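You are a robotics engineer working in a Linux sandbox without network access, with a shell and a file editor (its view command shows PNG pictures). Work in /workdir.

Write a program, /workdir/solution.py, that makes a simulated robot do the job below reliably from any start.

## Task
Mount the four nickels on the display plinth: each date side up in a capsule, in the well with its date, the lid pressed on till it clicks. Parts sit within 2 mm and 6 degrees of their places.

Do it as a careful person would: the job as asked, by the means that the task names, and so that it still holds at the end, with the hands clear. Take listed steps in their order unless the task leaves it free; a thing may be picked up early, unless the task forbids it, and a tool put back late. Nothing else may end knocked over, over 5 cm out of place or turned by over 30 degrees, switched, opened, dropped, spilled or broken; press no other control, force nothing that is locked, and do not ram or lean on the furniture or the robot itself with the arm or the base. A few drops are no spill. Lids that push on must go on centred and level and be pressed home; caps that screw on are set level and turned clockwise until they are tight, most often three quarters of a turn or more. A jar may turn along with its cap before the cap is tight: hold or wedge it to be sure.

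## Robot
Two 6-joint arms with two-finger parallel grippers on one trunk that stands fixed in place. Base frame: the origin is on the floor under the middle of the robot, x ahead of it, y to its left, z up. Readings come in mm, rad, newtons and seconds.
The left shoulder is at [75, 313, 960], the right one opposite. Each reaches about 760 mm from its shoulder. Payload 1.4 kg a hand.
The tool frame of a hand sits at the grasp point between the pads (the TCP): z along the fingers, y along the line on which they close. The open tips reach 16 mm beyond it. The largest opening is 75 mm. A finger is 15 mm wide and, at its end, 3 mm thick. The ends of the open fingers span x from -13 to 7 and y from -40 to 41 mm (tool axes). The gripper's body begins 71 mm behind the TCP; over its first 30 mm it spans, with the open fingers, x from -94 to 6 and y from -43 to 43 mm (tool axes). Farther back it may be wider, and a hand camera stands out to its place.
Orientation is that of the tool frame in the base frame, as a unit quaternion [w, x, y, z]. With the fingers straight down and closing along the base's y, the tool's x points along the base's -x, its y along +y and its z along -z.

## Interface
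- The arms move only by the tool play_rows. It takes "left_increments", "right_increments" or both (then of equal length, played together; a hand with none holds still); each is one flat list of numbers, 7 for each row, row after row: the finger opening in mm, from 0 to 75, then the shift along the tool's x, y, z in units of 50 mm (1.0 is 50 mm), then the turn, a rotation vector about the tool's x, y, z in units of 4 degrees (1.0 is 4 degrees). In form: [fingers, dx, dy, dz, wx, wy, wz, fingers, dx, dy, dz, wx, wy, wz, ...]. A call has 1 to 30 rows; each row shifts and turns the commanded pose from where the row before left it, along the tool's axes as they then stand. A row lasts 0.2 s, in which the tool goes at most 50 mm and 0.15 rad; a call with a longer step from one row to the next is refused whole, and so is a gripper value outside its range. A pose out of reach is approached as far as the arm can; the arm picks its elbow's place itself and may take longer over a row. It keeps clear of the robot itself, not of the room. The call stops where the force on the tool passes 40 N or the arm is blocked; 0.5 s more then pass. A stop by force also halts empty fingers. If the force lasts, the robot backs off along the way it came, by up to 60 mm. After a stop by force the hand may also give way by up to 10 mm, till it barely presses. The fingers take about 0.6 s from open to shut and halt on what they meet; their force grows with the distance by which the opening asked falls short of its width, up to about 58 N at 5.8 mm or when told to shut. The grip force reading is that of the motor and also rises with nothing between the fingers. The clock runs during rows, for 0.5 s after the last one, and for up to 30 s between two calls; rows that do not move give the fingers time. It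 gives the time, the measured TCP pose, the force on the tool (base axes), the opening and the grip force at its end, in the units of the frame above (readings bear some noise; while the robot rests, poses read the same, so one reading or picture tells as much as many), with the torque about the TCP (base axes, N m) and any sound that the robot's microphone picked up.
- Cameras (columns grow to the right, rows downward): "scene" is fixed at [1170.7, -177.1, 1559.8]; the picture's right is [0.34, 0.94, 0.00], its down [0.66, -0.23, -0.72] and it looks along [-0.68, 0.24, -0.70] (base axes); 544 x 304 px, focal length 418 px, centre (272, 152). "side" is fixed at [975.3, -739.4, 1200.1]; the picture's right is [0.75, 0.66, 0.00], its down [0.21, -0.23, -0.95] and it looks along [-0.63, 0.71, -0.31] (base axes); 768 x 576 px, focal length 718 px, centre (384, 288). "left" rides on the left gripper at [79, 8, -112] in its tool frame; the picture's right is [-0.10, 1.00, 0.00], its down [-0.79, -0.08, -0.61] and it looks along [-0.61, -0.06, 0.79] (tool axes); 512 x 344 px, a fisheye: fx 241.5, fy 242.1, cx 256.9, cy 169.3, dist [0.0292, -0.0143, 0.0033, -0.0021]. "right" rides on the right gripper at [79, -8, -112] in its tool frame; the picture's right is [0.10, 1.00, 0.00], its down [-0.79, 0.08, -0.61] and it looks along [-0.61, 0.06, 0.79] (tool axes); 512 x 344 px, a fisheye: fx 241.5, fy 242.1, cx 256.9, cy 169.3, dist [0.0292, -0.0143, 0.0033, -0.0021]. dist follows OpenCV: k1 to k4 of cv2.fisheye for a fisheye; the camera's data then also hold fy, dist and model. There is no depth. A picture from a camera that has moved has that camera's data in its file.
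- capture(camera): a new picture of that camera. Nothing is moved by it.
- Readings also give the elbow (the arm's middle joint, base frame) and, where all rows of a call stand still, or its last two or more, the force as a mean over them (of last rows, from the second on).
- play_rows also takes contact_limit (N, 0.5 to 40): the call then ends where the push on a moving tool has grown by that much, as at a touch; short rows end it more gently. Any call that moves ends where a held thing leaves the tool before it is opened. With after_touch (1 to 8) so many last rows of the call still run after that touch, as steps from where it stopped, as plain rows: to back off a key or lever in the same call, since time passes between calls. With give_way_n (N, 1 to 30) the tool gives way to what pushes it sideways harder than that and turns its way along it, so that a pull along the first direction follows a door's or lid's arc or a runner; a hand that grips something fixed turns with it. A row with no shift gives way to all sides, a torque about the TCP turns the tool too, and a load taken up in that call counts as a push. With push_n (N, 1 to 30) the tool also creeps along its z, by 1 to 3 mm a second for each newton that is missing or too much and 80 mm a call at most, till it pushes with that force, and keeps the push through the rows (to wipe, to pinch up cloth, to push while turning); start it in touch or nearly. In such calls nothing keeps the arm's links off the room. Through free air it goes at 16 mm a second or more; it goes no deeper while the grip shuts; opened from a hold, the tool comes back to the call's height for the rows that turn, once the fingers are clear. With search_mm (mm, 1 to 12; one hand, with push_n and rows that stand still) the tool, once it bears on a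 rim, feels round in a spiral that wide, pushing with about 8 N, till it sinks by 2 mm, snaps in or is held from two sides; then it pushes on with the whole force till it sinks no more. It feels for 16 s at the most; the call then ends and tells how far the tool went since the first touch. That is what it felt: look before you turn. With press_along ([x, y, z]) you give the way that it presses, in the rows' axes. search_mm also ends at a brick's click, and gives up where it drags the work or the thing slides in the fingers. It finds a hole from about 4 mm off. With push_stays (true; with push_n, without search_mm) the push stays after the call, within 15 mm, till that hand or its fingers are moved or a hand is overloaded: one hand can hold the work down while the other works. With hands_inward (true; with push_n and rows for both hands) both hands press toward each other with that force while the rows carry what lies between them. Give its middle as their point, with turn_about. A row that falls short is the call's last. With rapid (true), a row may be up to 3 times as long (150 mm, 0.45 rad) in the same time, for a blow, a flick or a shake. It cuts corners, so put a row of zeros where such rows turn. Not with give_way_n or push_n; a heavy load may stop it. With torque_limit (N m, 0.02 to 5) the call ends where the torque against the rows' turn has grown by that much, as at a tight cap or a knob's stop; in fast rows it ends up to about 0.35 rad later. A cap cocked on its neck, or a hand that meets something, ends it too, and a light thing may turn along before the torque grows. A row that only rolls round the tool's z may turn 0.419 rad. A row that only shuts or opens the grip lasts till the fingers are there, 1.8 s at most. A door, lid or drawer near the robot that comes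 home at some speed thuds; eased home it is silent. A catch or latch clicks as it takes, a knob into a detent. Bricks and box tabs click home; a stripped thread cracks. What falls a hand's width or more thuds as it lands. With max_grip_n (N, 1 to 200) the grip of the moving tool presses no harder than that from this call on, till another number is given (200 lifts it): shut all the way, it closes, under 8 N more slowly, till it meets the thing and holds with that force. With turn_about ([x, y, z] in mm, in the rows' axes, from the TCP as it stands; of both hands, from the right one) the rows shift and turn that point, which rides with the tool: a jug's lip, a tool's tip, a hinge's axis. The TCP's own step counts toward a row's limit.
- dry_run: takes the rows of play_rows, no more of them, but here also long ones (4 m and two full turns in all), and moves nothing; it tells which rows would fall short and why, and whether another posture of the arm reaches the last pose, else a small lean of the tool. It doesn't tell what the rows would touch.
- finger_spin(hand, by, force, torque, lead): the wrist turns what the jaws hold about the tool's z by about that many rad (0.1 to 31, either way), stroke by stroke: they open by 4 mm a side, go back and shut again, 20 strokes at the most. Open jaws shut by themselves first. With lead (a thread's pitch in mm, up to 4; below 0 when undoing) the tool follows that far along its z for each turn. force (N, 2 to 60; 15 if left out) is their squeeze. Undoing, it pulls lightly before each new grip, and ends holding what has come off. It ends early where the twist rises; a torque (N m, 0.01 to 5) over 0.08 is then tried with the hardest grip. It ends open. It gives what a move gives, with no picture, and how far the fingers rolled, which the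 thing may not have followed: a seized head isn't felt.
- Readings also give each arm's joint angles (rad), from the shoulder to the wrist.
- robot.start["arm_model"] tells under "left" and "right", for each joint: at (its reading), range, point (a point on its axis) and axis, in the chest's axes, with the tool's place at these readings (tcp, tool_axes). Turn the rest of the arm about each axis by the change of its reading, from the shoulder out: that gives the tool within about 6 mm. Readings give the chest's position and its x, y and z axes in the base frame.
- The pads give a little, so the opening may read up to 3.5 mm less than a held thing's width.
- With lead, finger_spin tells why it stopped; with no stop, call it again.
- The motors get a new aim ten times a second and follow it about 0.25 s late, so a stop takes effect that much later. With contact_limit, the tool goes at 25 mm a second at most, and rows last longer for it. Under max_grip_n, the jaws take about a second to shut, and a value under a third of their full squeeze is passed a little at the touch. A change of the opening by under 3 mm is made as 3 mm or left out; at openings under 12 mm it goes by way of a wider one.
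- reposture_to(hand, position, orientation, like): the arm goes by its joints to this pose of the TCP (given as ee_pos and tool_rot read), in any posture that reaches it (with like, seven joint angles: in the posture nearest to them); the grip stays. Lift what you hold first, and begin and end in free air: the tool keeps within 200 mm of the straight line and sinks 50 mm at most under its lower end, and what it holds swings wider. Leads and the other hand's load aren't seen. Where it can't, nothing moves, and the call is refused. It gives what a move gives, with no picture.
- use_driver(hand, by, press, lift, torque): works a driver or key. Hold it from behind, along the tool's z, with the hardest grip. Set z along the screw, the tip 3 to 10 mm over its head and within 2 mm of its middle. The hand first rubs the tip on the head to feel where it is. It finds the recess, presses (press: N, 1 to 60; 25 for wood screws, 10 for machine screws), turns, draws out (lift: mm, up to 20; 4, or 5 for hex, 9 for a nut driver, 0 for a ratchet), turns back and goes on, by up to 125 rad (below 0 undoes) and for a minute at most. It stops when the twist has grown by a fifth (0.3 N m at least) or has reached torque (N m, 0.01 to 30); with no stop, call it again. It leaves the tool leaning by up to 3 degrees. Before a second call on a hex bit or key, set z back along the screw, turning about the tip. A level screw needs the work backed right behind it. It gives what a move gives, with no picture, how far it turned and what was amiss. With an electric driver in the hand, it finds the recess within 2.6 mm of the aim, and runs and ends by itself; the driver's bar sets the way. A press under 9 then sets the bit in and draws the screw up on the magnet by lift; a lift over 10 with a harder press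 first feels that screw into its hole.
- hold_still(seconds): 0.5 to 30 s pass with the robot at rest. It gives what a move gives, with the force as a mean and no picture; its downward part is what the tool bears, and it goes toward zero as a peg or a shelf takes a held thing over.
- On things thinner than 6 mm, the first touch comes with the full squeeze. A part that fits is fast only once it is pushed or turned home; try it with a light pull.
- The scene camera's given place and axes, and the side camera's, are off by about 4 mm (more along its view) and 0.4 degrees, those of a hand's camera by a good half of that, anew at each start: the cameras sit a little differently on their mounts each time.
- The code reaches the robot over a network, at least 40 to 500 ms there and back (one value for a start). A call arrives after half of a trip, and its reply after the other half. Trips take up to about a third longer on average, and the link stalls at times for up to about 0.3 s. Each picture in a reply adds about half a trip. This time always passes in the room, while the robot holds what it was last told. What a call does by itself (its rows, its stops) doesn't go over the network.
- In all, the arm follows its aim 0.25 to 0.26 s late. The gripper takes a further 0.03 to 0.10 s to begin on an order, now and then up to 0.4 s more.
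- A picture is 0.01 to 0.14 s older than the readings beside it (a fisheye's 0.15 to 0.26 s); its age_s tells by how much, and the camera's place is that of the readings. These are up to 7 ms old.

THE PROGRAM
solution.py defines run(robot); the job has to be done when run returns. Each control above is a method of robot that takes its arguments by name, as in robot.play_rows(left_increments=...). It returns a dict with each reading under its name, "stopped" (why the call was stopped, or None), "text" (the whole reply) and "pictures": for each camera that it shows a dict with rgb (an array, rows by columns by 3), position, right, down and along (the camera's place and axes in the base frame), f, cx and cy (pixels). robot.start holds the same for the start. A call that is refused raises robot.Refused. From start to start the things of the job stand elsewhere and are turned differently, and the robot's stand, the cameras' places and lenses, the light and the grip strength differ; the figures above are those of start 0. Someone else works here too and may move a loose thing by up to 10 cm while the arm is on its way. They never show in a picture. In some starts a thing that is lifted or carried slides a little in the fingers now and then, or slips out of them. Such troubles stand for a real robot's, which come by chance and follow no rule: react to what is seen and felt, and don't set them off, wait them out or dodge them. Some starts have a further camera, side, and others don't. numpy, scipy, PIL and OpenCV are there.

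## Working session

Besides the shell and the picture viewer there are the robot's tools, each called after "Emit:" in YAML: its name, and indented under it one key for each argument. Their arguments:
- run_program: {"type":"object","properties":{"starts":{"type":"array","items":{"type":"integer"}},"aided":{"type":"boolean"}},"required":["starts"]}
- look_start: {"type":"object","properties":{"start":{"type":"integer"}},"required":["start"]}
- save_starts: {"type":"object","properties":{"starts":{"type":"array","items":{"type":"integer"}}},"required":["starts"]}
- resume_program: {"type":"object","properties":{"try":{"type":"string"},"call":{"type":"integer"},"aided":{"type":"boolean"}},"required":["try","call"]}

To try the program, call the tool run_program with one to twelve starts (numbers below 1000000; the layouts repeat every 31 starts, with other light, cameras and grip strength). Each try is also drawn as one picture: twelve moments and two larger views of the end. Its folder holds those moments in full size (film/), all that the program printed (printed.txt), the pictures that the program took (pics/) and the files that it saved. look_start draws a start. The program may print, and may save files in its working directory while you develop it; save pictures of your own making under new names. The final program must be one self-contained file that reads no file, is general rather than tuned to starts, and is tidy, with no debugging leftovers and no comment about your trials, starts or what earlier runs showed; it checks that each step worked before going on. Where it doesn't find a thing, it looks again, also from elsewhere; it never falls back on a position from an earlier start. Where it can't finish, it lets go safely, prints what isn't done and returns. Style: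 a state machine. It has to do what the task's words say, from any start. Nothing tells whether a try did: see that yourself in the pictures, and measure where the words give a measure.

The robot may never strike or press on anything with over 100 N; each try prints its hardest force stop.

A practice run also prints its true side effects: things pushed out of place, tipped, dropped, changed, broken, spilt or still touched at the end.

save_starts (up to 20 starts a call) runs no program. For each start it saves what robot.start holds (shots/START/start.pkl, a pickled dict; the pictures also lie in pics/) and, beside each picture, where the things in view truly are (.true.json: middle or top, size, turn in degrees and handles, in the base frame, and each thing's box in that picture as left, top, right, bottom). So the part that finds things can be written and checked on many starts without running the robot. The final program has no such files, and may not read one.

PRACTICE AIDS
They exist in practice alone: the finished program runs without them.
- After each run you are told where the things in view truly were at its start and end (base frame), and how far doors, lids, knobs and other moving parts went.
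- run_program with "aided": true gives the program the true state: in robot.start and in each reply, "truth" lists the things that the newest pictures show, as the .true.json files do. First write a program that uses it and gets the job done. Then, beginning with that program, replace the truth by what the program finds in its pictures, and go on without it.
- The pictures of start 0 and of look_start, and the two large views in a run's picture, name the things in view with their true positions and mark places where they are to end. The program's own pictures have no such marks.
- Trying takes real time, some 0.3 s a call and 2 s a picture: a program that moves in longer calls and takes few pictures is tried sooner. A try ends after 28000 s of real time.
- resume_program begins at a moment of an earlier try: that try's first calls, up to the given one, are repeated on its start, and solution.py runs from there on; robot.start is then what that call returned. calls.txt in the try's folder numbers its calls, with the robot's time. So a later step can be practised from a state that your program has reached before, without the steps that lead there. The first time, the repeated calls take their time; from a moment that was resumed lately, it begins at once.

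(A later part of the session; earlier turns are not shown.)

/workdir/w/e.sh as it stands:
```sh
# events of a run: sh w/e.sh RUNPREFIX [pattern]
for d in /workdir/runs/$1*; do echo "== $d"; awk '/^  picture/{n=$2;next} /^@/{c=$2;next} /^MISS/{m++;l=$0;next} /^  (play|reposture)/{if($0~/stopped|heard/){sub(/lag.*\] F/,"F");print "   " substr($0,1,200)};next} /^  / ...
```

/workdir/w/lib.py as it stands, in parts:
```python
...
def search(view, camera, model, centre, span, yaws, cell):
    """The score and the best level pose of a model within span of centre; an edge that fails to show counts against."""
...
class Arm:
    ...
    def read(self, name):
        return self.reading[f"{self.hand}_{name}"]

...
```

Emit:
run_program:
  starts: [403,404,406,407,409,410,412,413,415,416]
  aided: true

```text
start 403: the program ran to its end; ended at 977 s after 503 calls; force stops 0; side effects: none; picture: runs/039_start403/film.png
truly, at the start (base frame, mm): display plinth middle [652.0, 91.0, 769.0], turned 21.0 degrees; coin capsule middle [542.0, 348.0, 780.0], turned -94.0 degrees; old nickel middle [434.0, 136.0, 780.0], turned -116.0 degrees; coin capsule middle [538.0, 292.0, 780.0], turned -94.0 degrees; dark war nickel middle [440.0, 37.0, 780.0], turned -91.0 degrees; coin capsule middle [601.0, 344.0, 780.0], turned -94.0 degrees; shiny nickel middle [430.0, 186.0, 780.0], turned -66.0 degrees; coin capsule middle [598.0, 288.0, 780.0], turned -94.0 degrees; modern nickel middle [437.0, 86.0, 780.0], turned -41.0 degrees; capsule lid middle [408.0, -99.0, 781.0], turned -58.0 degrees; capsule lid middle [438.0, -147.0, 781.0], turned -58.0 degrees; capsule lid middle [459.0, -68.0, 781.0], turned -58.0 degrees; capsule lid middle [489.0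, -115.0, 781.0], turned -58.0 degrees; find board middle [423.0, 111.0, 769.0], turned -86.0 degrees; lid board middle [448.0, -107.0, 771.0], turned -58.0 degrees; capsule board middle [570.0, 318.0, 768.0], turned -94.0 degrees
truly, at the end (base frame, mm): display plinth middle [629.0, 85.0, 769.0], turned 35.0 degrees; coin capsule middle [642.0, 109.0, 778.0], turned -135.0 degrees; old nickel middle [561.0, 52.0, 779.0], turned -140.0 degrees; coin capsule middle [683.0, 137.0, 778.0], turned -123.0 degrees; dark war nickel middle [602.0, 81.0, 779.0], turned -92.0 degrees; coin capsule middle [561.0, 52.0, 778.0], turned -151.0 degrees; shiny nickel middle [641.0, 109.0, 779.0], turned -83.0 degrees; coin capsule middle [602.0, 81.0, 778.0], turned -138.0 degrees; modern nickel middle [682.0, 137.0, 779.0], turned -44.0 degrees; capsule lid middle [683.0, 137.0, 781.0], turned -41.0 degrees; capsule lid middle [602.0, 81.0, 781.0], turned -50.0 degrees; capsule lid middle [642.0, 109.0, 781.0], turned -52.0 degrees; capsule lid middle [561.0, 52.0, 781.0], turned -63.0 degrees; find board middle [423.0, 111.0, 769.0], turned -86.0 degrees; lid board middle [448.0, -107.0, 771.0], turned -58.0 degrees; capsule board middle [570.0, 318.0, 768.0], turned -94.0 degrees
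truly, parts that move: coin case lid turns from 0 (shut) to 105 (open) degrees: -0 at the start, -0 to -0 on the way, -0 at the end; scale tare button slides from 0 (shut) to 2 (open) mm: -0 at the start, -0 to -0 on the way, -0 at the end
All four nickels are mounted.

start 404: the program ran to its end; ended at 795 s after 369 calls; force stops 0; side effects: none; picture: runs/039_start404/film.png
truly, at the start (base frame, mm): display plinth middle [489.0, -5.0, 769.0], turned -90.0 degrees; coin capsule middle [351.0, 230.0, 780.0], turned -107.0 degrees; old nickel middle [334.0, 20.0, 780.0], turned -104.0 degrees; coin capsule middle [334.0, 176.0, 780.0], turned -107.0 degrees; dark war nickel middle [362.0, -76.0, 780.0], turned -79.0 degrees; coin capsule middle [408.0, 212.0, 780.0], turned -107.0 degrees; shiny nickel middle [321.0, 68.0, 780.0], turned -54.0 degrees; coin capsule middle [391.0, 158.0, 780.0], turned -107.0 degrees; modern nickel middle [348.0, -28.0, 780.0], turned -29.0 degrees; capsule lid middle [359.0, -171.0, 781.0], turned -101.0 degrees; capsule lid middle [348.0, -226.0, 781.0], turned -101.0 degrees; capsule lid middle [418.0, -182.0, 781.0], turned -101.0 degrees; capsule lid middle [407.0, -237.0, 781.0], turned -101.0 degrees; capsule board middle [371.0, 194.0, 768.0], turned -107.0 degrees; find board middle [330.0, -7.0, 769.0], turned -74.0 degrees; lid board middle [383.0, -204.0, 771.0], turned -101.0 degrees
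truly, at the end (base frame, mm): display plinth middle [489.0, -5.0, 769.0], turned -90.0 degrees; coin capsule middle [501.0, -79.0, 778.0], turned -127.0 degrees; old nickel middle [502.0, 71.0, 779.0], turned -83.0 degrees; coin capsule middle [502.0, -29.0, 778.0], turned -118.0 degrees; dark war nickel middle [502.0, 21.0, 779.0], turned -70.0 degrees; coin capsule middle [502.0, 71.0, 778.0], turned -114.0 degrees; shiny nickel middle [502.0, -29.0, 779.0], turned -56.0 degrees; coin capsule middle [502.0, 21.0, 778.0], turned -121.0 degrees; modern nickel middle [501.0, -79.0, 779.0], turned -22.0 degrees; capsule lid middle [502.0, 21.0, 781.0], turned -79.0 degrees; capsule lid middle [502.0, -29.0, 781.0], turned -74.0 degrees; capsule lid middle [502.0, 71.0, 781.0], turned -72.0 degrees; capsule lid middle [501.0, -79.0, 781.0], turned -79.0 degrees; capsule board middle [371.0, 194.0, 768.0], turned -107.0 degrees; lid board middle [383.0, -204.0, 771.0], turned -101.0 degrees; find board middle [330.0, -7.0, 769.0], turned -74.0 degrees
truly, parts that move: coin case lid turns from 0 (shut) to 105 (open) degrees: -0 at the start, -0 to -0 on the way, -0 at the end; scale power button slides from 0 (shut) to 2 (open) mm: -0 at the start, -0 to -0 on the way, -0 at the end
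All four nickels are mounted.

start 406: the program ran to its end; ended at 1060 s after 516 calls; force stops 0; side effects: none; picture: runs/039_start406/film.png
truly, at the start (base frame, mm): display plinth middle [622.0, -63.0, 769.0], turned 152.0 degrees; coin capsule middle [423.0, 182.0, 780.0], turned -103.0 degrees; old nickel middle [443.0, -24.0, 780.0], turned -125.0 degrees; coin capsule middle [410.0, 128.0, 780.0], turned -103.0 degrees; dark war nickel middle [433.0, -123.0, 780.0], turned -100.0 degrees; coin capsule middle [481.0, 168.0, 780.0], turned -103.0 degrees; shiny nickel middle [447.0, 26.0, 780.0], turned -75.0 degrees; coin capsule middle [468.0, 114.0, 780.0], turned -103.0 degrees; modern nickel middle [438.0, -74.0, 780.0], turned -50.0 degrees; capsule lid middle [525.0, -246.0, 781.0], turned -81.0 degrees; capsule lid middle [534.0, -301.0, 781.0], turned -81.0 degrees; capsule lid middle [584.0, -237.0, 781.0], turned -81.0 degrees; capsule lid middle [593.0, -292.0, 781.0], turned -81.0 degrees; find board middle [428.0, -48.0, 769.0], turned -95.0 degrees; lid board middle [559.0, -269.0, 771.0], turned -81.0 degrees; capsule board middle [445.0, 148.0, 768.0], turned -103.0 degrees
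truly, at the end (base frame, mm): display plinth middle [581.0, -73.0, 769.0], turned 128.0 degrees; coin capsule middle [526.0, -20.0, 778.0], turned -118.0 degrees; old nickel middle [618.0, -139.0, 779.0], turned -145.0 degrees; coin capsule middle [618.0, -139.0, 778.0], turned -134.0 degrees; dark war nickel middle [587.0, -99.0, 779.0], turned -99.0 degrees; coin capsule middle [556.0, -59.0, 778.0], turned -135.0 degrees; shiny nickel middle [557.0, -59.0, 779.0], turned -96.0 degrees; coin capsule middle [587.0, -99.0, 778.0], turned -126.0 degrees; modern nickel middle [526.0, -20.0, 779.0], turned -34.0 degrees; capsule lid middle [618.0, -139.0, 781.0], turned -69.0 degrees; capsule lid middle [587.0, -99.0, 781.0], turned -58.0 degrees; capsule lid middle [526.0, -20.0, 781.0], turned -58.0 degrees; capsule lid middle [556.0, -59.0, 781.0], turned -56.0 degrees; capsule board middle [445.0, 148.0, 768.0], turned -103.0 degrees; lid board middle [559.0, -269.0, 771.0], turned -81.0 degrees; find board middle [428.0, -48.0, 769.0], turned -95.0 degrees
truly, parts that move: coin case lid turns from 0 (shut) to 105 (open) degrees: -0 at the start, -0 to -0 on the way, -0 at the end; scale power button slides from 0 (shut) to 2 (open) mm: -0 at the start, -0 to -0 on the way, -0 at the end; scale tare button slides from 0 (shut) to 2 (open) mm: -0 at the start, -0 to -0 on the way, -0 at the end
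check the lid does not sit in its place
All four nickels are mounted.

start 407: the program ran to its end; ended at 1170 s after 541 calls; force stops 0; side effects: none; picture: runs/039_start407/film.png
truly, at the start (base frame, mm): display plinth middle [600.0, -74.0, 769.0], turned 160.0 degrees; coin capsule middle [503.0, 168.0, 780.0], turned -86.0 degrees; old nickel middle [393.0, -7.0, 780.0], turned -122.0 degrees; coin capsule middle [506.0, 112.0, 780.0], turned -86.0 degrees; dark war nickel middle [390.0, -107.0, 780.0], turned -97.0 degrees; coin capsule middle [563.0, 171.0, 780.0], turned -86.0 degrees; shiny nickel middle [395.0, 43.0, 780.0], turned -72.0 degrees; coin capsule middle [566.0, 116.0, 780.0], turned -86.0 degrees; modern nickel middle [392.0, -57.0, 780.0], turned -47.0 degrees; capsule lid middle [468.0, -265.0, 781.0], turned -80.0 degrees; capsule lid middle [478.0, -320.0, 781.0], turned -80.0 degrees; capsule lid middle [527.0, -255.0, 781.0], turned -80.0 degrees; capsule lid middle [537.0, -310.0, 781.0], turned -80.0 degrees; lid board middle [503.0, -288.0, 771.0], turned -80.0 degrees; find board middle [381.0, -32.0, 769.0], turned -92.0 degrees; capsule board middle [534.0, 142.0, 768.0], turned -86.0 degrees
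truly, at the end (base frame, mm): display plinth middle [580.0, -81.0, 769.0], turned 143.0 degrees; coin capsule middle [513.0, -44.0, 778.0], turned -105.0 degrees; old nickel middle [632.0, -135.0, 779.0], turned -148.0 degrees; coin capsule middle [632.0, -135.0, 778.0], turned -135.0 degrees; dark war nickel middle [592.0, -105.0, 779.0], turned -99.0 degrees; coin capsule middle [592.0, -105.0, 778.0], turned -129.0 degrees; shiny nickel middle [553.0, -74.0, 779.0], turned -95.0 degrees; coin capsule middle [553.0, -74.0, 778.0], turned -121.0 degrees; modern nickel middle [513.0, -44.0, 779.0], turned -41.0 degrees; capsule lid middle [513.0, -44.0, 781.0], turned -52.0 degrees; capsule lid middle [632.0, -135.0, 782.0], turned -56.0 degrees; capsule lid middle [592.0, -105.0, 781.0], turned -62.0 degrees; capsule lid middle [553.0, -74.0, 781.0], turned -51.0 degrees; lid board middle [503.0, -288.0, 771.0], turned -80.0 degrees; find board middle [381.0, -32.0, 769.0], turned -92.0 degrees; capsule board middle [534.0, 142.0, 768.0], turned -86.0 degrees
truly, parts that move: scale tare button slides from 0 (shut) to 2 (open) mm: -0 at the start, -0 to -0 on the way, -0 at the end; scale power button slides from 0 (shut) to 2 (open) mm: -0 at the start, -0 to -0 on the way, -0 at the end; coin case lid turns from 0 (shut) to 105 (open) degrees: -0 at the start, -0 to -0 on the way, -0 at the end
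All four nickels are mounted.

start 409: the program ran to its end; ended at 1075 s after 518 calls; force stops 0; side effects: none; picture: runs/039_start409/film.png
truly, at the start (base frame, mm): display plinth middle [618.0, -74.0, 769.0], turned 137.0 degrees; coin capsule middle [499.0, 175.0, 780.0], turned -75.0 degrees; old nickel middle [439.0, -18.0, 780.0], turned -125.0 degrees; coin capsule middle [514.0, 121.0, 780.0], turned -75.0 degrees; dark war nickel middle [430.0, -118.0, 780.0], turned -100.0 degrees; coin capsule middle [557.0, 191.0, 780.0], turned -75.0 degrees; shiny nickel middle [443.0, 32.0, 780.0], turned -75.0 degrees; coin capsule middle [572.0, 137.0, 780.0], turned -75.0 degrees; modern nickel middle [434.0, -68.0, 780.0], turned -50.0 degrees; capsule lid middle [412.0, -222.0, 781.0], turned -90.0 degrees; capsule lid middle [412.0, -278.0, 781.0], turned -90.0 degrees; capsule lid middle [472.0, -222.0, 781.0], turned -90.0 degrees; capsule lid middle [472.0, -278.0, 781.0], turned -90.0 degrees; find board middle [425.0, -42.0, 769.0], turned -95.0 degrees; lid board middle [442.0, -250.0, 771.0], turned -90.0 degrees; capsule board middle [536.0, 156.0, 768.0], turned -75.0 degrees
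truly, at the end (base frame, mm): display plinth middle [593.0, -87.0, 769.0], turned 115.0 degrees; coin capsule middle [550.0, -24.0, 778.0], turned -88.0 degrees; old nickel middle [614.0, -159.0, 779.0], turned -144.0 degrees; coin capsule middle [614.0, -159.0, 778.0], turned -112.0 degrees; dark war nickel middle [593.0, -114.0, 779.0], turned -96.0 degrees; coin capsule middle [541.0, 83.0, 763.0], turned 144.0 degrees; shiny nickel middle [443.0, 32.0, 780.0], turned -75.0 degrees; coin capsule middle [593.0, -114.0, 778.0], turned -116.0 degrees; modern nickel middle [549.0, -24.0, 779.0], turned -38.0 degrees; capsule lid middle [614.0, -159.0, 781.0], turned -82.0 degrees; capsule lid middle [550.0, -24.0, 781.0], turned -57.0 degrees; capsule lid middle [472.0, -222.0, 781.0], turned -90.0 degrees; capsule lid middle [593.0, -114.0, 781.0], turned -69.0 degrees; lid board middle [442.0, -250.0, 771.0], turned -90.0 degrees; find board middle [425.0, -42.0, 769.0], turned -95.0 degrees; capsule board middle [536.0, 156.0, 768.0], turned -75.0 degrees
truly, parts that move: coin case lid turns from 0 (shut) to 105 (open) degrees: -0 at the start, -0 to -0 on the way, -0 at the end; scale power button slides from 0 (shut) to 2 (open) mm: -0 at the start, -0 to -0 on the way, -0 at the end; scale tare button slides from 0 (shut) to 2 (open) mm: -0 at the start, -0 to -0 on the way, -0 at the end
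put stopped in row 9 (left hand): the held thing left the tool; 
seek the capsule is not found
seek the capsule is not found
decide no capsule is within reach
decide no capsule is within reach
decide no capsule is within reach
decide no capsule is within reach
Not done: well 3 has no capsule.

start 410: the program ran to its end; ended at 1156 s after 577 calls; force stops 0; side effects: none; picture: runs/039_start410/film.png
truly, at the start (base frame, mm): display plinth middle [572.0, 112.0, 769.0], turned 157.0 degrees; coin capsule middle [500.0, 355.0, 780.0], turned -86.0 degrees; old nickel middle [399.0, 132.0, 780.0], turned -122.0 degrees; coin capsule middle [504.0, 299.0, 780.0], turned -86.0 degrees; dark war nickel middle [396.0, 32.0, 780.0], turned -97.0 degrees; coin capsule middle [560.0, 360.0, 780.0], turned -86.0 degrees; shiny nickel middle [401.0, 182.0, 780.0], turned -72.0 degrees; coin capsule middle [564.0, 304.0, 780.0], turned -86.0 degrees; modern nickel middle [397.0, 82.0, 780.0], turned -47.0 degrees; capsule lid middle [517.0, -98.0, 781.0], turned -120.0 degrees; capsule lid middle [490.0, -146.0, 781.0], turned -120.0 degrees; capsule lid middle [569.0, -127.0, 781.0], turned -120.0 degrees; capsule lid middle [542.0, -176.0, 781.0], turned -120.0 degrees; capsule board middle [532.0, 330.0, 768.0], turned -86.0 degrees; lid board middle [529.0, -137.0, 771.0], turned -120.0 degrees
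truly, at the end (base frame, mm): display plinth middle [569.0, 103.0, 769.0], turned 137.0 degrees; coin capsule middle [615.0, 43.0, 778.0], turned -104.0 degrees; old nickel middle [615.0, 43.0, 779.0], turned -112.0 degrees; coin capsule middle [579.0, 77.0, 778.0], turned -95.0 degrees; dark war nickel middle [579.0, 78.0, 779.0], turned -59.0 degrees; coin capsule middle [543.0, 112.0, 778.0], turned -94.0 degrees; shiny nickel middle [543.0, 112.0, 779.0], turned -48.0 degrees; coin capsule middle [506.0, 146.0, 778.0], turned -95.0 degrees; modern nickel middle [506.0, 146.0, 779.0], turned -21.0 degrees; capsule lid middle [543.0, 112.0, 781.0], turned -69.0 degrees; capsule lid middle [615.0, 43.0, 781.0], turned -68.0 degrees; capsule lid middle [506.0, 146.0, 781.0], turned -64.0 degrees; capsule lid middle [579.0, 77.0, 781.0], turned -63.0 degrees; find board middle [386.0, 108.0, 769.0], turned -92.0 degrees; capsule board middle [532.0, 330.0, 768.0], turned -86.0 degrees; lid board middle [529.0, -137.0, 771.0], turned -120.0 degrees
truly, parts that move: scale tare button slides from 0 (shut) to 2 (open) mm: -0 at the start, -0 to -0 on the way, -0 at the end; coin case lid turns from 0 (shut) to 105 (open) degrees: -0 at the start, -0 to -0 on the way, -0 at the end; scale power button slides from 0 (shut) to 2 (open) mm: -0 at the start, -0 to -0 on the way, -0 at the end
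All four nickels are mounted.

start 412: the program ran to its end; ended at 1390 s after 661 calls; force stops 0; side effects: none; picture: runs/039_start412/film.png
truly, at the start (base frame, mm): display plinth middle [586.0, -58.0, 769.0], turned -100.0 degrees; coin capsule middle [330.0, 256.0, 780.0], turned -59.0 degrees; old nickel middle [424.0, 80.0, 780.0], turned -98.0 degrees; coin capsule middle [359.0, 208.0, 780.0], turned -59.0 degrees; dark war nickel middle [462.0, -12.0, 780.0], turned -73.0 degrees; coin capsule middle [382.0, 287.0, 780.0], turned -59.0 degrees; shiny nickel middle [406.0, 127.0, 780.0], turned -48.0 degrees; coin capsule middle [411.0, 239.0, 780.0], turned -59.0 degrees; modern nickel middle [443.0, 34.0, 780.0], turned -23.0 degrees; capsule lid middle [364.0, -147.0, 781.0], turned -71.0 degrees; capsule lid middle [382.0, -200.0, 781.0], turned -71.0 degrees; capsule lid middle [421.0, -127.0, 781.0], turned -71.0 degrees; capsule lid middle [439.0, -180.0, 781.0], turned -71.0 degrees; find board middle [422.0, 53.0, 769.0], turned -68.0 degrees; capsule board middle [371.0, 247.0, 768.0], turned -59.0 degrees; lid board middle [401.0, -163.0, 771.0], turned -71.0 degrees
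truly, at the end (base frame, mm): display plinth middle [550.0, -56.0, 769.0], turned -83.0 degrees; coin capsule middle [553.0, 20.0, 778.0], turned -75.0 degrees; old nickel middle [553.0, 20.0, 779.0], turned -98.0 degrees; coin capsule middle [559.0, -29.0, 778.0], turned -90.0 degrees; dark war nickel middle [559.0, -29.0, 779.0], turned -83.0 degrees; coin capsule middle [565.0, -79.0, 778.0], turned -97.0 degrees; shiny nickel middle [564.0, -79.0, 779.0], turned -74.0 degrees; coin capsule middle [572.0, -128.0, 778.0], turned -97.0 degrees; modern nickel middle [572.0, -128.0, 779.0], turned -47.0 degrees; capsule lid middle [553.0, 21.0, 782.0], turned -44.0 degrees; capsule lid middle [559.0, -29.0, 781.0], turned -52.0 degrees; capsule lid middle [421.0, -127.0, 781.0], turned -71.0 degrees; capsule lid middle [572.0, -128.0, 781.0], turned -67.0 degrees; capsule board middle [371.0, 247.0, 768.0], turned -59.0 degrees; lid board middle [401.0, -163.0, 771.0], turned -71.0 degrees; find board middle [422.0, 53.0, 769.0], turned -68.0 degrees
truly, parts that move: scale power button slides from 0 (shut) to 2 (open) mm: -0 at the start, -0 to -0 on the way, -0 at the end; scale tare button slides from 0 (shut) to 2 (open) mm: -0 at the start, -0 to -0 on the way, -0 at the end; coin case lid turns from 0 (shut) to 105 (open) degrees: -0 at the start, -0 to -0 on the way, -0 at the end; microscope power button slides from 0 (shut) to 2 (open) mm: -0 at the start, -0 to -0 on the way, -0 at the end
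check the coin is not seen in its place
check the coin is not seen in its place
pick the hand does not settle
pick the hand does not settle
pick the hand does not settle
pick the hand does not settle
pick the hand does not settle
pick the hand does not settle
put stopped in row 9 (right hand): the held thing left the tool;
check the lid does not sit in its place
put stopped in row 5 (right hand): the held thing left the tool;
check the lid does not sit in its place
Not done: well 3 has no coin.

start 413: the program ran to its end; ended at 748 s after 391 calls; force stops 0; side effects: none; picture: runs/039_start413/film.png
truly, at the start (base frame, mm): display plinth middle [511.0, 64.0, 769.0], turned 169.0 degrees; coin capsule middle [451.0, 270.0, 780.0], turned -104.0 degrees; old nickel middle [340.0, 78.0, 780.0], turned -127.0 degrees; coin capsule middle [437.0, 216.0, 780.0], turned -104.0 degrees; dark war nickel middle [327.0, -21.0, 780.0], turned -102.0 degrees; coin capsule middle [509.0, 256.0, 780.0], turned -104.0 degrees; shiny nickel middle [346.0, 128.0, 780.0], turned -77.0 degrees; coin capsule middle [495.0, 201.0, 780.0], turned -104.0 degrees; modern nickel middle [334.0, 29.0, 780.0], turned -52.0 degrees; capsule lid middle [420.0, -80.0, 781.0], turned -81.0 degrees; capsule lid middle [429.0, -135.0, 781.0], turned -81.0 degrees; capsule lid middle [479.0, -70.0, 781.0], turned -81.0 degrees; capsule lid middle [488.0, -125.0, 781.0], turned -81.0 degrees; find board middle [325.0, 55.0, 769.0], turned -97.0 degrees; capsule board middle [473.0, 236.0, 768.0], turned -104.0 degrees; lid board middle [454.0, -102.0, 771.0], turned -81.0 degrees
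truly, at the end (base frame, mm): display plinth middle [511.0, 64.0, 769.0], turned 168.0 degrees; coin capsule middle [534.0, 48.0, 778.0], turned -126.0 degrees; old nickel middle [583.0, 38.0, 779.0], turned -111.0 degrees; coin capsule middle [583.0, 38.0, 778.0], turned -109.0 degrees; dark war nickel middle [534.0, 48.0, 779.0], turned -81.0 degrees; coin capsule middle [435.0, 69.0, 778.0], turned -131.0 degrees; shiny nickel middle [485.0, 59.0, 779.0], turned -72.0 degrees; coin capsule middle [485.0, 58.0, 778.0], turned -122.0 degrees; modern nickel middle [435.0, 69.0, 779.0], turned -35.0 degrees; capsule lid middle [583.0, 38.0, 782.0], turned -56.0 degrees; capsule lid middle [485.0, 58.0, 781.0], turned -63.0 degrees; capsule lid middle [534.0, 48.0, 781.0], turned -65.0 degrees; capsule lid middle [435.0, 69.0, 781.0], turned -58.0 degrees; capsule board middle [473.0, 236.0, 768.0], turned -104.0 degrees; find board middle [325.0, 55.0, 769.0], turned -97.0 degrees; lid board middle [454.0, -102.0, 771.0], turned -81.0 degrees
truly, parts that move: coin case lid turns from 0 (shut) to 105 (open) degrees: -0 at the start, -0 to -0 on the way, -0 at the end; scale power button slides from 0 (shut) to 2 (open) mm: -0 at the start, -0 to -0 on the way, -0 at the end; scale tare button slides from 0 (shut) to 2 (open) mm: -0 at the start, -0 to -0 on the way, -0 at the end
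All four nickels are mounted.

start 415: the program ran to its end; ended at 1332 s after 574 calls; force stops 0; side effects: none; picture: runs/039_start415/film.png
truly, at the start (base frame, mm): display plinth middle [662.0, 15.0, 769.0], turned 162.0 degrees; coin capsule middle [521.0, 263.0, 780.0], turned -65.0 degrees; old nickel middle [459.0, 80.0, 780.0], turned -133.0 degrees; coin capsule middle [545.0, 212.0, 780.0], turned -65.0 degrees; dark war nickel middle [436.0, -18.0, 780.0], turned -108.0 degrees; coin capsule middle [576.0, 288.0, 780.0], turned -65.0 degrees; shiny nickel middle [471.0, 128.0, 780.0], turned -83.0 degrees; coin capsule middle [599.0, 237.0, 780.0], turned -65.0 degrees; modern nickel middle [448.0, 31.0, 780.0], turned -58.0 degrees; capsule lid middle [414.0, -138.0, 781.0], turned -61.0 degrees; capsule lid middle [441.0, -186.0, 781.0], turned -61.0 degrees; capsule lid middle [466.0, -108.0, 781.0], turned -61.0 degrees; capsule lid middle [494.0, -157.0, 781.0], turned -61.0 degrees; lid board middle [454.0, -147.0, 771.0], turned -61.0 degrees; find board middle [442.0, 58.0, 769.0], turned -103.0 degrees; capsule board middle [560.0, 250.0, 768.0], turned -65.0 degrees
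truly, at the end (base frame, mm): display plinth middle [628.0, 18.0, 769.0], turned 151.0 degrees; coin capsule middle [601.0, 19.0, 778.0], turned -53.0 degrees; old nickel middle [686.0, -30.0, 779.0], turned -120.0 degrees; coin capsule middle [557.0, 43.0, 778.0], turned -48.0 degrees; dark war nickel middle [643.0, -5.0, 779.0], turned -83.0 degrees; coin capsule middle [687.0, -29.0, 778.0], turned -82.0 degrees; shiny nickel middle [601.0, 19.0, 779.0], turned -53.0 degrees; coin capsule middle [643.0, -5.0, 778.0], turned -69.0 degrees; modern nickel middle [557.0, 43.0, 779.0], turned -17.0 degrees; capsule lid middle [601.0, 19.0, 782.0], turned -5.0 degrees; capsule lid middle [687.0, -29.0, 781.0], turned -15.0 degrees; capsule lid middle [557.0, 43.0, 781.0], turned -10.0 degrees; capsule lid middle [643.0, -5.0, 781.0], turned -12.0 degrees; lid board middle [454.0, -147.0, 771.0], turned -61.0 degrees; capsule board middle [560.0, 250.0, 768.0], turned -65.0 degrees; find board middle [442.0, 58.0, 769.0], turned -103.0 degrees
truly, parts that move: scale power button slides from 0 (shut) to 2 (open) mm: -0 at the start, -0 to -0 on the way, -0 at the end; scale tare button slides from 0 (shut) to 2 (open) mm: -0 at the start, -0 to -0 on the way, -0 at the end; coin case lid turns from 0 (shut) to 105 (open) degrees: -0 at the start, -0 to -0 on the way, -0 at the end
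All four nickels are mounted.

start 416: the program ran to its end; ended at 1080 s after 510 calls; force stops 0; side effects: none; picture: runs/039_start416/film.png
truly, at the start (base frame, mm): display plinth middle [625.0, 26.0, 769.0], turned 24.0 degrees; coin capsule middle [427.0, 294.0, 780.0], turned -96.0 degrees; old nickel middle [469.0, 90.0, 780.0], turned -118.0 degrees; coin capsule middle [421.0, 238.0, 780.0], turned -96.0 degrees; dark war nickel middle [472.0, -10.0, 780.0], turned -93.0 degrees; coin capsule middle [486.0, 288.0, 780.0], turned -96.0 degrees; shiny nickel middle [468.0, 140.0, 780.0], turned -68.0 degrees; coin capsule middle [481.0, 232.0, 780.0], turned -96.0 degrees; modern nickel middle [471.0, 40.0, 780.0], turned -43.0 degrees; capsule lid middle [414.0, -158.0, 781.0], turned -50.0 degrees; capsule lid middle [450.0, -202.0, 781.0], turned -50.0 degrees; capsule lid middle [460.0, -120.0, 781.0], turned -50.0 degrees; capsule lid middle [496.0, -163.0, 781.0], turned -50.0 degrees; lid board middle [455.0, -161.0, 771.0], turned -50.0 degrees; find board middle [458.0, 65.0, 769.0], turned -88.0 degrees; capsule board middle [454.0, 263.0, 768.0], turned -96.0 degrees
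truly, at the end (base frame, mm): display plinth middle [628.0, 34.0, 769.0], turned 45.0 degrees; coin capsule middle [603.0, 25.0, 778.0], turned -142.0 degrees; old nickel middle [567.0, -9.0, 779.0], turned -144.0 degrees; coin capsule middle [672.0, 95.0, 778.0], turned -113.0 degrees; dark war nickel middle [602.0, 25.0, 779.0], turned -114.0 degrees; coin capsule middle [566.0, -10.0, 778.0], turned -140.0 degrees; shiny nickel middle [636.0, 60.0, 779.0], turned -83.0 degrees; coin capsule middle [636.0, 60.0, 778.0], turned -127.0 degrees; modern nickel middle [671.0, 95.0, 779.0], turned -43.0 degrees; capsule lid middle [672.0, 95.0, 781.0], turned -37.0 degrees; capsule lid middle [566.0, -10.0, 781.0], turned -52.0 degrees; capsule lid middle [603.0, 25.0, 781.0], turned -54.0 degrees; capsule lid middle [636.0, 60.0, 781.0], turned -37.0 degrees; capsule board middle [454.0, 263.0, 768.0], turned -96.0 degrees; lid board middle [455.0, -161.0, 771.0], turned -50.0 degrees; find board middle [458.0, 65.0, 769.0], turned -88.0 degrees
truly, parts that move: coin case lid turns from 0 (shut) to 105 (open) degrees: -0 at the start, -0 to -0 on the way, -0 at the end; scale power button slides from 0 (shut) to 2 (open) mm: -0 at the start, -0 to -0 on the way, -0 at the end; scale tare button slides from 0 (shut) to 2 (open) mm: -0 at the start, -0 to -0 on the way, -0 at the end
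All four nickels are mounted.
```

```bash
cd /workdir; python w/ev.py 039; for s in 407 413 415; do sh w/e.sh 039_start$s 'PRESS\|CHECK lid\|heard\|HELD.*lid\|==' | cut -c1-170; done
```

```text
039_start403 12 ['old', 'dar', 'shi', 'mod'] max off 1.8 []
039_start404 12 ['old', 'dar', 'shi', 'mod'] max off 1.4 []
039_start406 12 ['old', 'dar', 'shi', 'mod'] max off 1.9 []
039_start407 12 ['old', 'dar', 'shi', 'mod'] max off 1.5 [((0, 2), ('lid', np.float64(0.9873509872327327), 22.0, 0))]
039_start409 9 ['old', 'dar', '-', 'mod'] max off 1.4 []
039_start410 12 ['old', 'dar', 'shi', 'mod'] max off 0.9 []
039_start412 11 ['old', 'dar', 'shi', 'mod'] max off 1.4 [((0, 2), ('lid', np.float64(1.1203943699247771), 22.0, 0))]
039_start413 12 ['old', 'dar', 'shi', 'mod'] max off 1.8 [((0, 2), ('lid', np.float64(1.7486042321895197), 22.0, 0))]
039_start415 12 ['old', 'dar', 'shi', 'mod'] max off 2.1 [((2, 2), ('lid', np.float64(0.9258257942064041), 22.0, 0))]
039_start416 12 ['old', 'dar', 'shi', 'mod'] max off 1.6 []
== /workdir/runs/039_start407
@128/47 HELD [-1.12 0. 1.55] 34.2 truth capsule lid z 21.0 tilt 0 (4 [-0.85 0.82 -0.95])
@154/52 CHECK lid True [0.27 0.12 0. ] truth capsule lid z 22.0 tilt 0 [0.2 -0.4] (10 [0.53 -0.06 -0.71])
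     play r 329.6 tip [495.64 -46.66 777.89] F [-1.1, -1.5, 13.5] op 3.9 0.1  heard: snap
@155/54 PRESS 13 True [11. 86. 42. 69. 99. -2.] (3 [-0.64 -0.95 0.22])
@167/55 CHECK lid True [0.8 -0.54 0. ] truth capsule lid z 21.0 tilt 0 [0.8 -1.2]
@261/83 HELD [2.14 0. 0.32] 34.2 truth capsule lid z 21.0 tilt 0 (5 [0.27 -1.04 -0.08])
@284/88 CHECK lid True [-0.1 -0.22 0. ] truth capsule lid z 22.0 tilt 0 [1. -0.2] (10 [0.1 -0.4 -0.62])
     play r 620.1 tip [ 617.84 -136.03  791.44] F [-8.3, -0.7, 0.4] op 3.4 0.1  heard: snap
@285/89 PRESS 13 True [15. 100. 44. 69. 106. -4.] (3 [0.01 -0.2 2.25])
@295/90 CHECK lid True [0.05 -0.33 0. ] truth capsule lid z 22.0 tilt 0 [1. -0.2]
@383/120 HELD [0.13 0. 0.92] 34.2 truth capsule lid z 21.0 tilt 0 (8 [0.06 -0.18 -0.13])
@409/125 CHECK lid True [-0.08 0.3 0. ] truth capsule lid z 22.0 tilt 0 [1.8 0.5] (10 [0.17 0.19 0.47])
     play r 901.1 tip [ 575.94 -104.01  775.64] F [0.7, -1.8, 15.9] op 1.7 0.0  heard: snap
@410/126 PRESS 16 True [14. 108. 57. 86. 124. -5.] (2 [0.35 -0.71 -1.74])
@420/127 CHECK lid True [-0.19 -0.68 0. ] truth capsule lid z 21.0 tilt 0 [1. -0.1]
@495/155 HELD [0.12 0. 1.07] 34.2 truth capsule lid z 21.0 tilt 0 (4 [0.15 -0.02 -0.16])
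@525/161 CHECK lid True [0.6 0.48 0. ] truth capsule lid z 22.0 tilt 0 [1. 0.1] (18 [0.75 0.4 -1. ])
     play r 1151.7 tip [538.15 -76.31 775.89] F [1.8, -2.2, 15.4] op 2.2 0.1  heard: snap
@526/162 PRESS 16 True [14. 105. 54. 80. 121. -5.] (2 [-0.62 -0.91 -0.65])
@536/163 CHECK lid True [0.93 -0.61 0. ] truth capsule lid z 21.0 tilt 0 [0.8 -1.3]
== /workdir/runs/039_start413
@86/33 HELD [1.08 0. 0.34] 34.3 truth capsule lid z 21.0 tilt 0 (7 [-0.41 -1.33 0.41])
@110/37 CHECK lid True [0.01 -0.13 0. ] truth capsule lid z 22.0 tilt 0 [-1. -0.6] (9 [-0.41 -0.28 0.48])
     play l 226.6 tip [576.01  38.77 786.36] F [5.7, -5.2, -1.0] op 2.6 0.0  heard: snap
@111/38 PRESS 13 True [-18. 98. 50. 59. -110. -2.] (6 [-0.95 0.22 1.44])
@124/39 CHECK lid True [0.34 -1.56 0. ] truth capsule lid z 22.0 tilt 0 [-0.8 -1.5]
@184/61 HELD [0.67 0. 0.95] 34.3 truth capsule lid z 21.0 tilt 0 (8 [0.49 -0.36 -0.33])
@211/67 CHECK lid True [0.22 0.94 0. ] truth capsule lid z 22.0 tilt 0 [-0.1 0.1] (11 [-0.32 0.52 -0.81])
     play l 433.1 tip [523.66  53.29 776.53] F [-3.0, 0.1, 15.3] op 2.3 0.1  heard: snap
@212/68 PRESS 16 True [-16. 104. 58. 67. -122. 0.] (3 [0.22 -0.42 -0.96])
@223/69 CHECK lid True [-0.89 -0.48 0. ] truth capsule lid z 21.0 tilt 0 [-0.8 -1.1]
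@270/88 HELD [-0.58 0. 3.92] 34.3 truth capsule lid z 21.0 tilt 0 (5 [-0.69 -0.17 -0.4 ])
@270/89 HELD [0.37 0. 2.6 ] 34.3 truth capsule lid z 21.0 tilt 0 (2 [0.09 -0.8 -0.52])
@292/93 CHECK lid True [1.33 -0.23 0. ] truth capsule lid z 22.0 tilt 0 [0.2 -0.5] (5 [0.13 -0.45 -0.39])
     play l 574.0 tip [475.15  62.95 776.74] F [-1.5, -0.7, 16.4] op 1.7 0.0  heard: snap
@293/94 PRESS 16 True [-15. 97. 49. 74. -120. 0.] (2 [1.03 -0.55 -1.6 ])
@303/95 CHECK lid True [0.16 -0.43 0. ] truth capsule lid z 21.0 tilt 0 [-0.8 -0.7]
@351/116 HELD [-0.21 0. 0.88] 34.3 truth capsule lid z 21.0 tilt 0 (4 [-0.36 -0.21 -0.18])
@374/120 CHECK lid True [-0.11 -0.11 0. ] truth capsule lid z 22.0 tilt 0 [0.4 -1.1] (5 [-0.05 -0.21 -0.32])
     play r 729.9 tip [438.56  72.16 779.66] F [-0.7, -2.9, 11.3] op 2.6 0.0  heard: snap
@375/122 PRESS 13 True [14. 96. 43. 53. 94. 2.] (5 [-1.26 0.83 -1.38])
@387/123 CHECK lid True [-0. 0.06 0. ] truth capsule lid z 21.0 tilt 0 [0.4 -1.1]
== /workdir/runs/039_start415
@164/66 HELD [0.76 0. -0.79] 34.3 truth capsule lid z 21.0 tilt 0 (13 [-0.37 -0.5 0.36])
@197/70 CHECK lid True [-0.46 0.57 0. ] truth capsule lid z 22.0 tilt 0 [0.9 -0.5] (12 [-0.54 0.32 0.59])
     play l 443.2 tip [540.98  -6.68 784.91] F [-1.8, 2.3, -0.9] op 3.4 0.2  heard: snap
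@198/71 PRESS 13 True [-14. 99. 50. 64. -100. 2.] (3 [0.47 -0.32 0.38])
@208/72 CHECK lid True [-1.09 0.2 0. ] truth capsule lid z 22.0 tilt 0 [-0.4 -1.1]
@260/93 HELD [0.51 0. 1.81] 34.3 truth capsule lid z 21.0 tilt 0 (12 [-1.2 0.45 0.25])
@284/97 CHECK lid True [-0.27 -0.05 0. ] truth capsule lid z 22.0 tilt 0 [1.1 -1. ] (4 [0.51 -0.24 -0.2 ])
     play l 664.0 tip [520.67  40.17 778.03] F [-2.6, -1.2, 14.2] op 4.1 0.0  heard: snap
@285/98 PRESS 13 True [-17. 92. 41. 69. -99. 2.] (4 [-1.14 -0.04 0.51])
@296/99 CHECK lid True [-0.04 -0.03 0. ] truth capsule lid z 21.0 tilt 0 [1.1 -1. ]
@370/125 HELD [1.16 0. 1.73] 34.3 truth capsule lid z 21.0 tilt 0 (6 [0.87 -0.65 -0.9 ])
@389/129 CHECK lid True [-0.34 -0.29 0. ] truth capsule lid z 22.0 tilt 0 [0.6 0.3] (5 [-0.14 -0.25 -0.7 ])
     play r 924.7 tip [ 572.69 -100.4   776.97] F [0.2, -2.2, 13.5] op 1.7 0.0  heard: snap
@390/130 PRESS 13 True [14. 93. 44. 60. 103. -2.] (3 [-1.26 -0.31 -0.1 ])
@400/131 CHECK lid True [0.14 -0.57 0. ] truth capsule lid z 21.0 tilt 0 [1.5 -0.1]
@474/157 HELD [0.29 0. 0.84] 34.3 truth capsule lid z 21.0 tilt 0 (6 [-0.29 -0.73 -0.13])
@502/163 CHECK lid True [-0.13 0.74 0. ] truth capsule lid z 22.0 tilt 0 [1.1 0.8] (14 [0.03 0.82 -0.52])
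     play r 1228.9 tip [554.05 -53.66 776.65] F [-1.4, -2.7, 12.7] op 2.6 0.0  heard: snap
@503/165 PRESS 13 True [14. 96. 40. 62. 101. -2.] (8 [-1.37 -0.75 1.29])
@518/166 CHECK lid True [-0.23 0.28 0. ] truth capsule lid z 21.0 tilt 0 [0.7 -0.1]
```

```bash
cd /workdir; grep -a -B12 -A12 -m2 'heard: snap' runs/039_start407/out.txt | tail -26 | cut -c1-190; echo; grep -a -B8 -A10 -m1 'heard: snap' runs/039_start413/out.txt | cut -c1-190; ls runs/039_start413; grep -n -a -i "snap" runs/039_start413/calls.txt | head
```

```text
--
MISS [ 0.1  -0.4  -0.62]
  play r 611.2 tip [ 618.58 -135.89  779.65] lag [ -0.5   4.7 -15.   14.5   4.8  -5.1] F [-4.3, 0.4, -0.3] op 45.4 0.0 
  play r 613.3 tip [ 616.26 -135.04  796.75] lag [ -1.7  -0.3 -11.2   4.    1.2  -2.1] F [0.0, -0.5, -1.0] op 45.4 0.0 
@ 284 check
  picture 88
  locate plinth 347 0.94 [ 1.68 -1.17  0.46] [-0.05  0.11  0.21] [ 0.28 -0.   -0.08  0.04]
  sight lid 48 1.0 [-0.1  -0.22] [0.28 0.  ] -> [-74.43  11.92  18.5 ]
CHECK lid True [-0.1  -0.22  0.  ] truth capsule lid z 22.0 tilt 0 [ 1.  -0.2]
DECIDE [594, 592] [10, 38, 62, 82]
@ 285 press
  play r 616.8 tip [ 616.82 -137.04  785.73] lag [-1.1 -9.9  8.2 -7.6  0.9 -2. ] F [4.0, 0.2, -0.1] op 5.3 0.1 
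MISS [ 0.62  1.34 -3.77]
  play r 620.1 tip [ 617.84 -136.03  791.44] lag [-2.6  2.7 -5.1 -0.2 -1.3 -4.1] F [-8.3, -0.7, 0.4] op 3.4 0.1  heard: snap
MISS [ 0.44 -0.08  1.94]
  picture 89
  locate plinth 359 0.93 [ 0.43  0.11 -0.31] [ 0.05 -0.12 -0.04] [ 0.29 -0.03 -0.07  0.02]
MISS [ 0.01 -0.2   2.25]
  play r 622.1 tip [ 616.45 -136.23  784.33] lag [ 0.6 20.   4.7 -0.7 11.8 -4.1] F [-2.6, -0.1, 2.5] op 3.4 0.1 
  play r 624.3 tip [ 616.04 -135.66  781.46] lag [ 8.1 58.1 20.7 36.5 52.2 -4.1] F [-1.6, -2.1, 8.5] op 3.4 0.0 
  play r 626.2 tip [ 615.33 -135.86  779.3 ] lag [12.5 80.3 37.1 52.5 83.4 -4.1] F [-2.0, -1.9, 10.4] op 3.4 0.1 
  play r 627.9 tip [ 614.8  -135.59  778.25] lag [ 14.8 100.5  44.4  68.6 105.8  -4.2] F [1.5, -2.7, 14.4] op 3.4 0.0 
PRESS 13 True [ 15. 100.  44.  69. 106.  -4.]
  play r 631.2 tip [ 616.25 -135.53  785.32] lag [ -0.5  10.4 -10.5  -3.2   4.8  -4.1] F [-2.3, 0.4, 0.4] op 3.4 0.0 
  play r 633.1 tip [ 614.27 -135.51  793.96] lag [  0.9 -12.3   0.9  -0.7   4.9   1.9] F [6.0, 0.3, -0.1] op 3.4 0.2 
  play r 634.1 tip [ 614.21 -135.12  794.27] lag [  0.3 -11.   -0.9   0.8   5.    2. ] F [5.1, 0.1, -0.7] op 45.1 0.1 

  picture 37
  locate plinth 179 0.94 [-0.44  0.23  0.62] [ 0.02 -0.05  0.05] [ 0.32 -0.    0.01 -0.02]
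  sight lid 48 1.0 [ 0.01 -0.13] [0.35 0.  ] -> [-75.6  12.5  18.5]
CHECK lid True [ 0.01 -0.13  0.  ] truth capsule lid z 22.0 tilt 0 [-1.  -0.6]
DECIDE [585, 588] [6, 54, 102, 149]
@ 111 press
  play l 223.3 tip [578.16  36.91 785.86] lag [-0.5 -4.9  0.   9.5 -0.7  2. ] F [-1.3, 1.6, 0.2] op 2.6 0.0 
MISS [-0.39  0.27 -3.64]
  play l 226.6 tip [576.01  38.77 786.36] lag [ 0.5 -7.7  1.2 -1.1  2.1  3.9] F [5.7, -5.2, -1.0] op 2.6 0.0  heard: snap
MISS [ 2.09 -1.11 -3.14]
  play l 229.8 tip [575.69  36.45 789.19] lag [-2.  -1.1 -3.8 -0.4  6.1  4. ] F [6.3, -5.6, -0.4] op 2.6 0.0 
MISS [ 1.92  1.23 -0.31]
  play l 233.0 tip [575.7   38.7  789.29] lag [-0.2  0.8 -6.8 -4.9  4.3  3.9] F [-5.0, 4.1, -0.1] op 2.6 0.0 
MISS [ 2.38 -0.97 -0.21]
  play l 236.2 tip [578.9   36.99 790.61] lag [ 0.6 -2.6  2.7  0.9  4.1  0. ] F [2.3, -1.5, 0.0] op 2.6 0.1 
MISS [-1.1   0.05  1.11]
  picture 38
  locate plinth 278 0.94 [-0.15 -0.18 -0.33] [-0.12  0.06  0.08] [ 0.4   0.04 -0.14 -0.01]
MISS [-0.95  0.22  1.44]
calls.txt
film
film.png
job110.pkl
job111.pkl
job124.pkl
job125.pkl
job133.pkl
job144.pkl
job145.pkl
job153.pkl
job176.pkl
job177.pkl
job183.pkl
job184.pkl
job19.pkl
job196.pkl
job211.pkl
job212.pkl
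job223.pkl
job224.pkl
job23.pkl
job234.pkl
job248.pkl
job249.pkl
job257.pkl
job269.pkl
job270.pkl
job283.pkl
job292.pkl
job293.pkl
job303.pkl
job304.pkl
job317.pkl
job325.pkl
job326.pkl
job334.pkl
job35.pkl
job350.pkl
job351.pkl
job365.pkl
job374.pkl
job375.pkl
job387.pkl
job44.pkl
job57.pkl
job58.pkl
job66.pkl
job85.pkl
job86.pkl
job97.pkl
log.pkl
out.txt
pics
printed.txt
solution.py
```

```bash
cd /workdir; cat > w/snap.py <<'E'
import glob,re,sys
for d in sorted(glob.glob('/workdir/runs/0[23]*')):
    try:L=open(d+'/out.txt',errors='ignore').read().split('\n')
    except: continue
    st=''
    for i,l in enumerate(L):
        if l.startswith('@'):st=l
        if 'heard' in l:
            nxt=[x for x in L[i+1:i+4] if not x.startswith('  pic')][0]
            chk=next((x for x in L[i:] if x.startswith('CHECK')),'')
            z=re.search(r'z (\S+) tilt (\S+)',chk)
            early=nxt.startswith('MISS') or 'press' not in st
            if early or (z and z.group(1)!='21.0'): print(d[-12:],st,l[l.index('tip'):l.index('lag')],l[l.index('F ['):][:70],'EARLY' if early else '',chk[6:10],z and z.groups())
E
python w/snap.py | tail -40; grep -a -c 'heard: snap' runs/039*/out.txt
```

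```text
s/024_start2 @ 173 press tip [ 616.78 -142.96  777.59]  F [-2.1, -2.2, 13.6] op 2.7 0.1  heard: snap  caps ('18.0', '0')
s/024_start2 @ 265 press tip [580.27 -51.27 778.13]  F [0.7, -2.5, 13.6] op 4.3 0.2  heard: snap  caps ('18.0', '0')
/026_start10 @ 334 press tip [577.1   40.43 776.19]  F [-0.2, -4.3, 13.1] op 2.4 0.0  heard: snap  caps ('18.0', '0')
/026_start10 @ 571 press tip [528.46  50.85 775.18]  F [-3.6, -1.1, 16.0] op 3.1 0.0  heard: snap  caps ('18.0', '0')
/026_start10 @ 792 press tip [478.26  60.14 775.97]  F [-2.3, -3.1, 16.9] op 2.0 0.1  heard: snap  caps ('18.0', '0')
s/026_start2 @ 182 press tip [ 624.56 -141.27  786.49]  F [3.3, -0.7, 0.6] op 2.7 0.0  heard: snap EARLY caps ('18.0', '0')
s/026_start2 @ 282 press tip [589.88 -51.35 784.45]  F [-6.7, -0.1, 1.3] op 4.3 0.1  heard: snap EARLY caps ('18.0', '0')
s/026_start8 @ 426 press tip [565.79  -3.78 776.63]  F [-2.1, -1.8, 12.6] op 4.4 0.0  heard: snap  lid  ('18.0', '0')
028_start138 @ 265 press tip [508.76 -33.6  777.87]  F [1.2, -1.4, 14.9] op 3.3 0.0  heard: snap  lid  ('22.0', '0')
028_start138 @ 306 press tip [458.19 -38.56 778.9 ]  F [-1.8, -2.8, 14.2] op 1.7 0.0  heard: snap  caps ('22.0', '0')
028_start138 @ 429 press tip [556.25 -25.11 776.49]  F [0.0, -1.2, 13.4] op 2.3 0.1  heard: snap  caps ('18.0', '0')
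028_start146 @ 230 press tip [484.74  29.44 779.49]  F [-0.5, -2.0, 14.4] op 4.3 0.0  heard: snap  lid  ('22.0', '0')
028_start146 @ 261 press tip [473.19 -20.23 779.47]  F [-0.5, -2.9, 14.5] op 4.0 0.1  heard: snap  lid  ('22.0', '0')
028_start146 @ 295 press tip [497.34  81.99 779.21]  F [-3.4, -4.5, 15.1] op 4.3 0.0  heard: snap  lid  ('22.0', '0')
028_start152 @ 203 press tip [592.17 -79.38 778.59]  F [2.1, -1.6, 14.5] op 4.7 0.1  heard: snap  caps ('22.0', '0')
028_start152 @ 339 press tip [ 585.87 -123.48  777.82]  F [-0.9, -1.8, 13.3] op 4.3 0.0  heard: snap  caps ('22.0', '0')
028_start152 @ 482 press tip [ 578.96 -171.89  777.92]  F [-3.0, -2.9, 13.6] op 4.3 0.1  heard: snap  caps ('22.0', '0')
028_start152 @ 645 press tip [605.13 -94.94 795.47]  F [-6.6, -2.2, -0.4] op 4.3 0.0  heard: snap EARLY  None
/030_start32 @ 170 press tip [470.05  -8.2  780.09]  F [1.1, -0.2, 12.1] op 4.0 0.1  heard: snap  lid  ('22.0', '6')
/030_start55 @ 275 nudge tip [577.11  26.53 796.8 ]  F [-2.2, 2.2, -0.4] op 3.9 0.1  heard: snap EARLY lid  ('22.0', '0')
031_start230 @ 312 press tip [588.94  66.77 784.94]  F [0.1, 0.1, -0.8] op 3.1 0.1  heard: snap EARLY lid  ('22.0', '0')
031_start235 @ 314 put tip [311.13 351.43 936.38]  F [1.0, 0.8, 0.6] op 0.0 29.8 stopped in row 8 (left hand): the held t EARLY  None
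039_start407 @ 285 press tip [ 617.84 -136.03  791.44]  F [-8.3, -0.7, 0.4] op 3.4 0.1  heard: snap EARLY lid  ('22.0', '0')
039_start412 @ 243 put tip [562.26  18.68 779.16]  F [2.4, -2.3, 0.6] op 45.4 0.0  heard: snap EARLY lid  ('22.0', '0')
039_start413 @ 111 press tip [576.01  38.77 786.36]  F [5.7, -5.2, -1.0] op 2.6 0.0  heard: snap EARLY lid  ('22.0', '0')
039_start415 @ 198 press tip [540.98  -6.68 784.91]  F [-1.8, 2.3, -0.9] op 3.4 0.2  heard: snap EARLY lid  ('22.0', '0')
runs/039_start403/out.txt:4
runs/039_start404/out.txt:4
runs/039_start406/out.txt:4
runs/039_start407/out.txt:4
runs/039_start409/out.txt:3
runs/039_start410/out.txt:4
runs/039_start412/out.txt:3
runs/039_start413/out.txt:4
runs/039_start415/out.txt:4
runs/039_start416/out.txt:4
```

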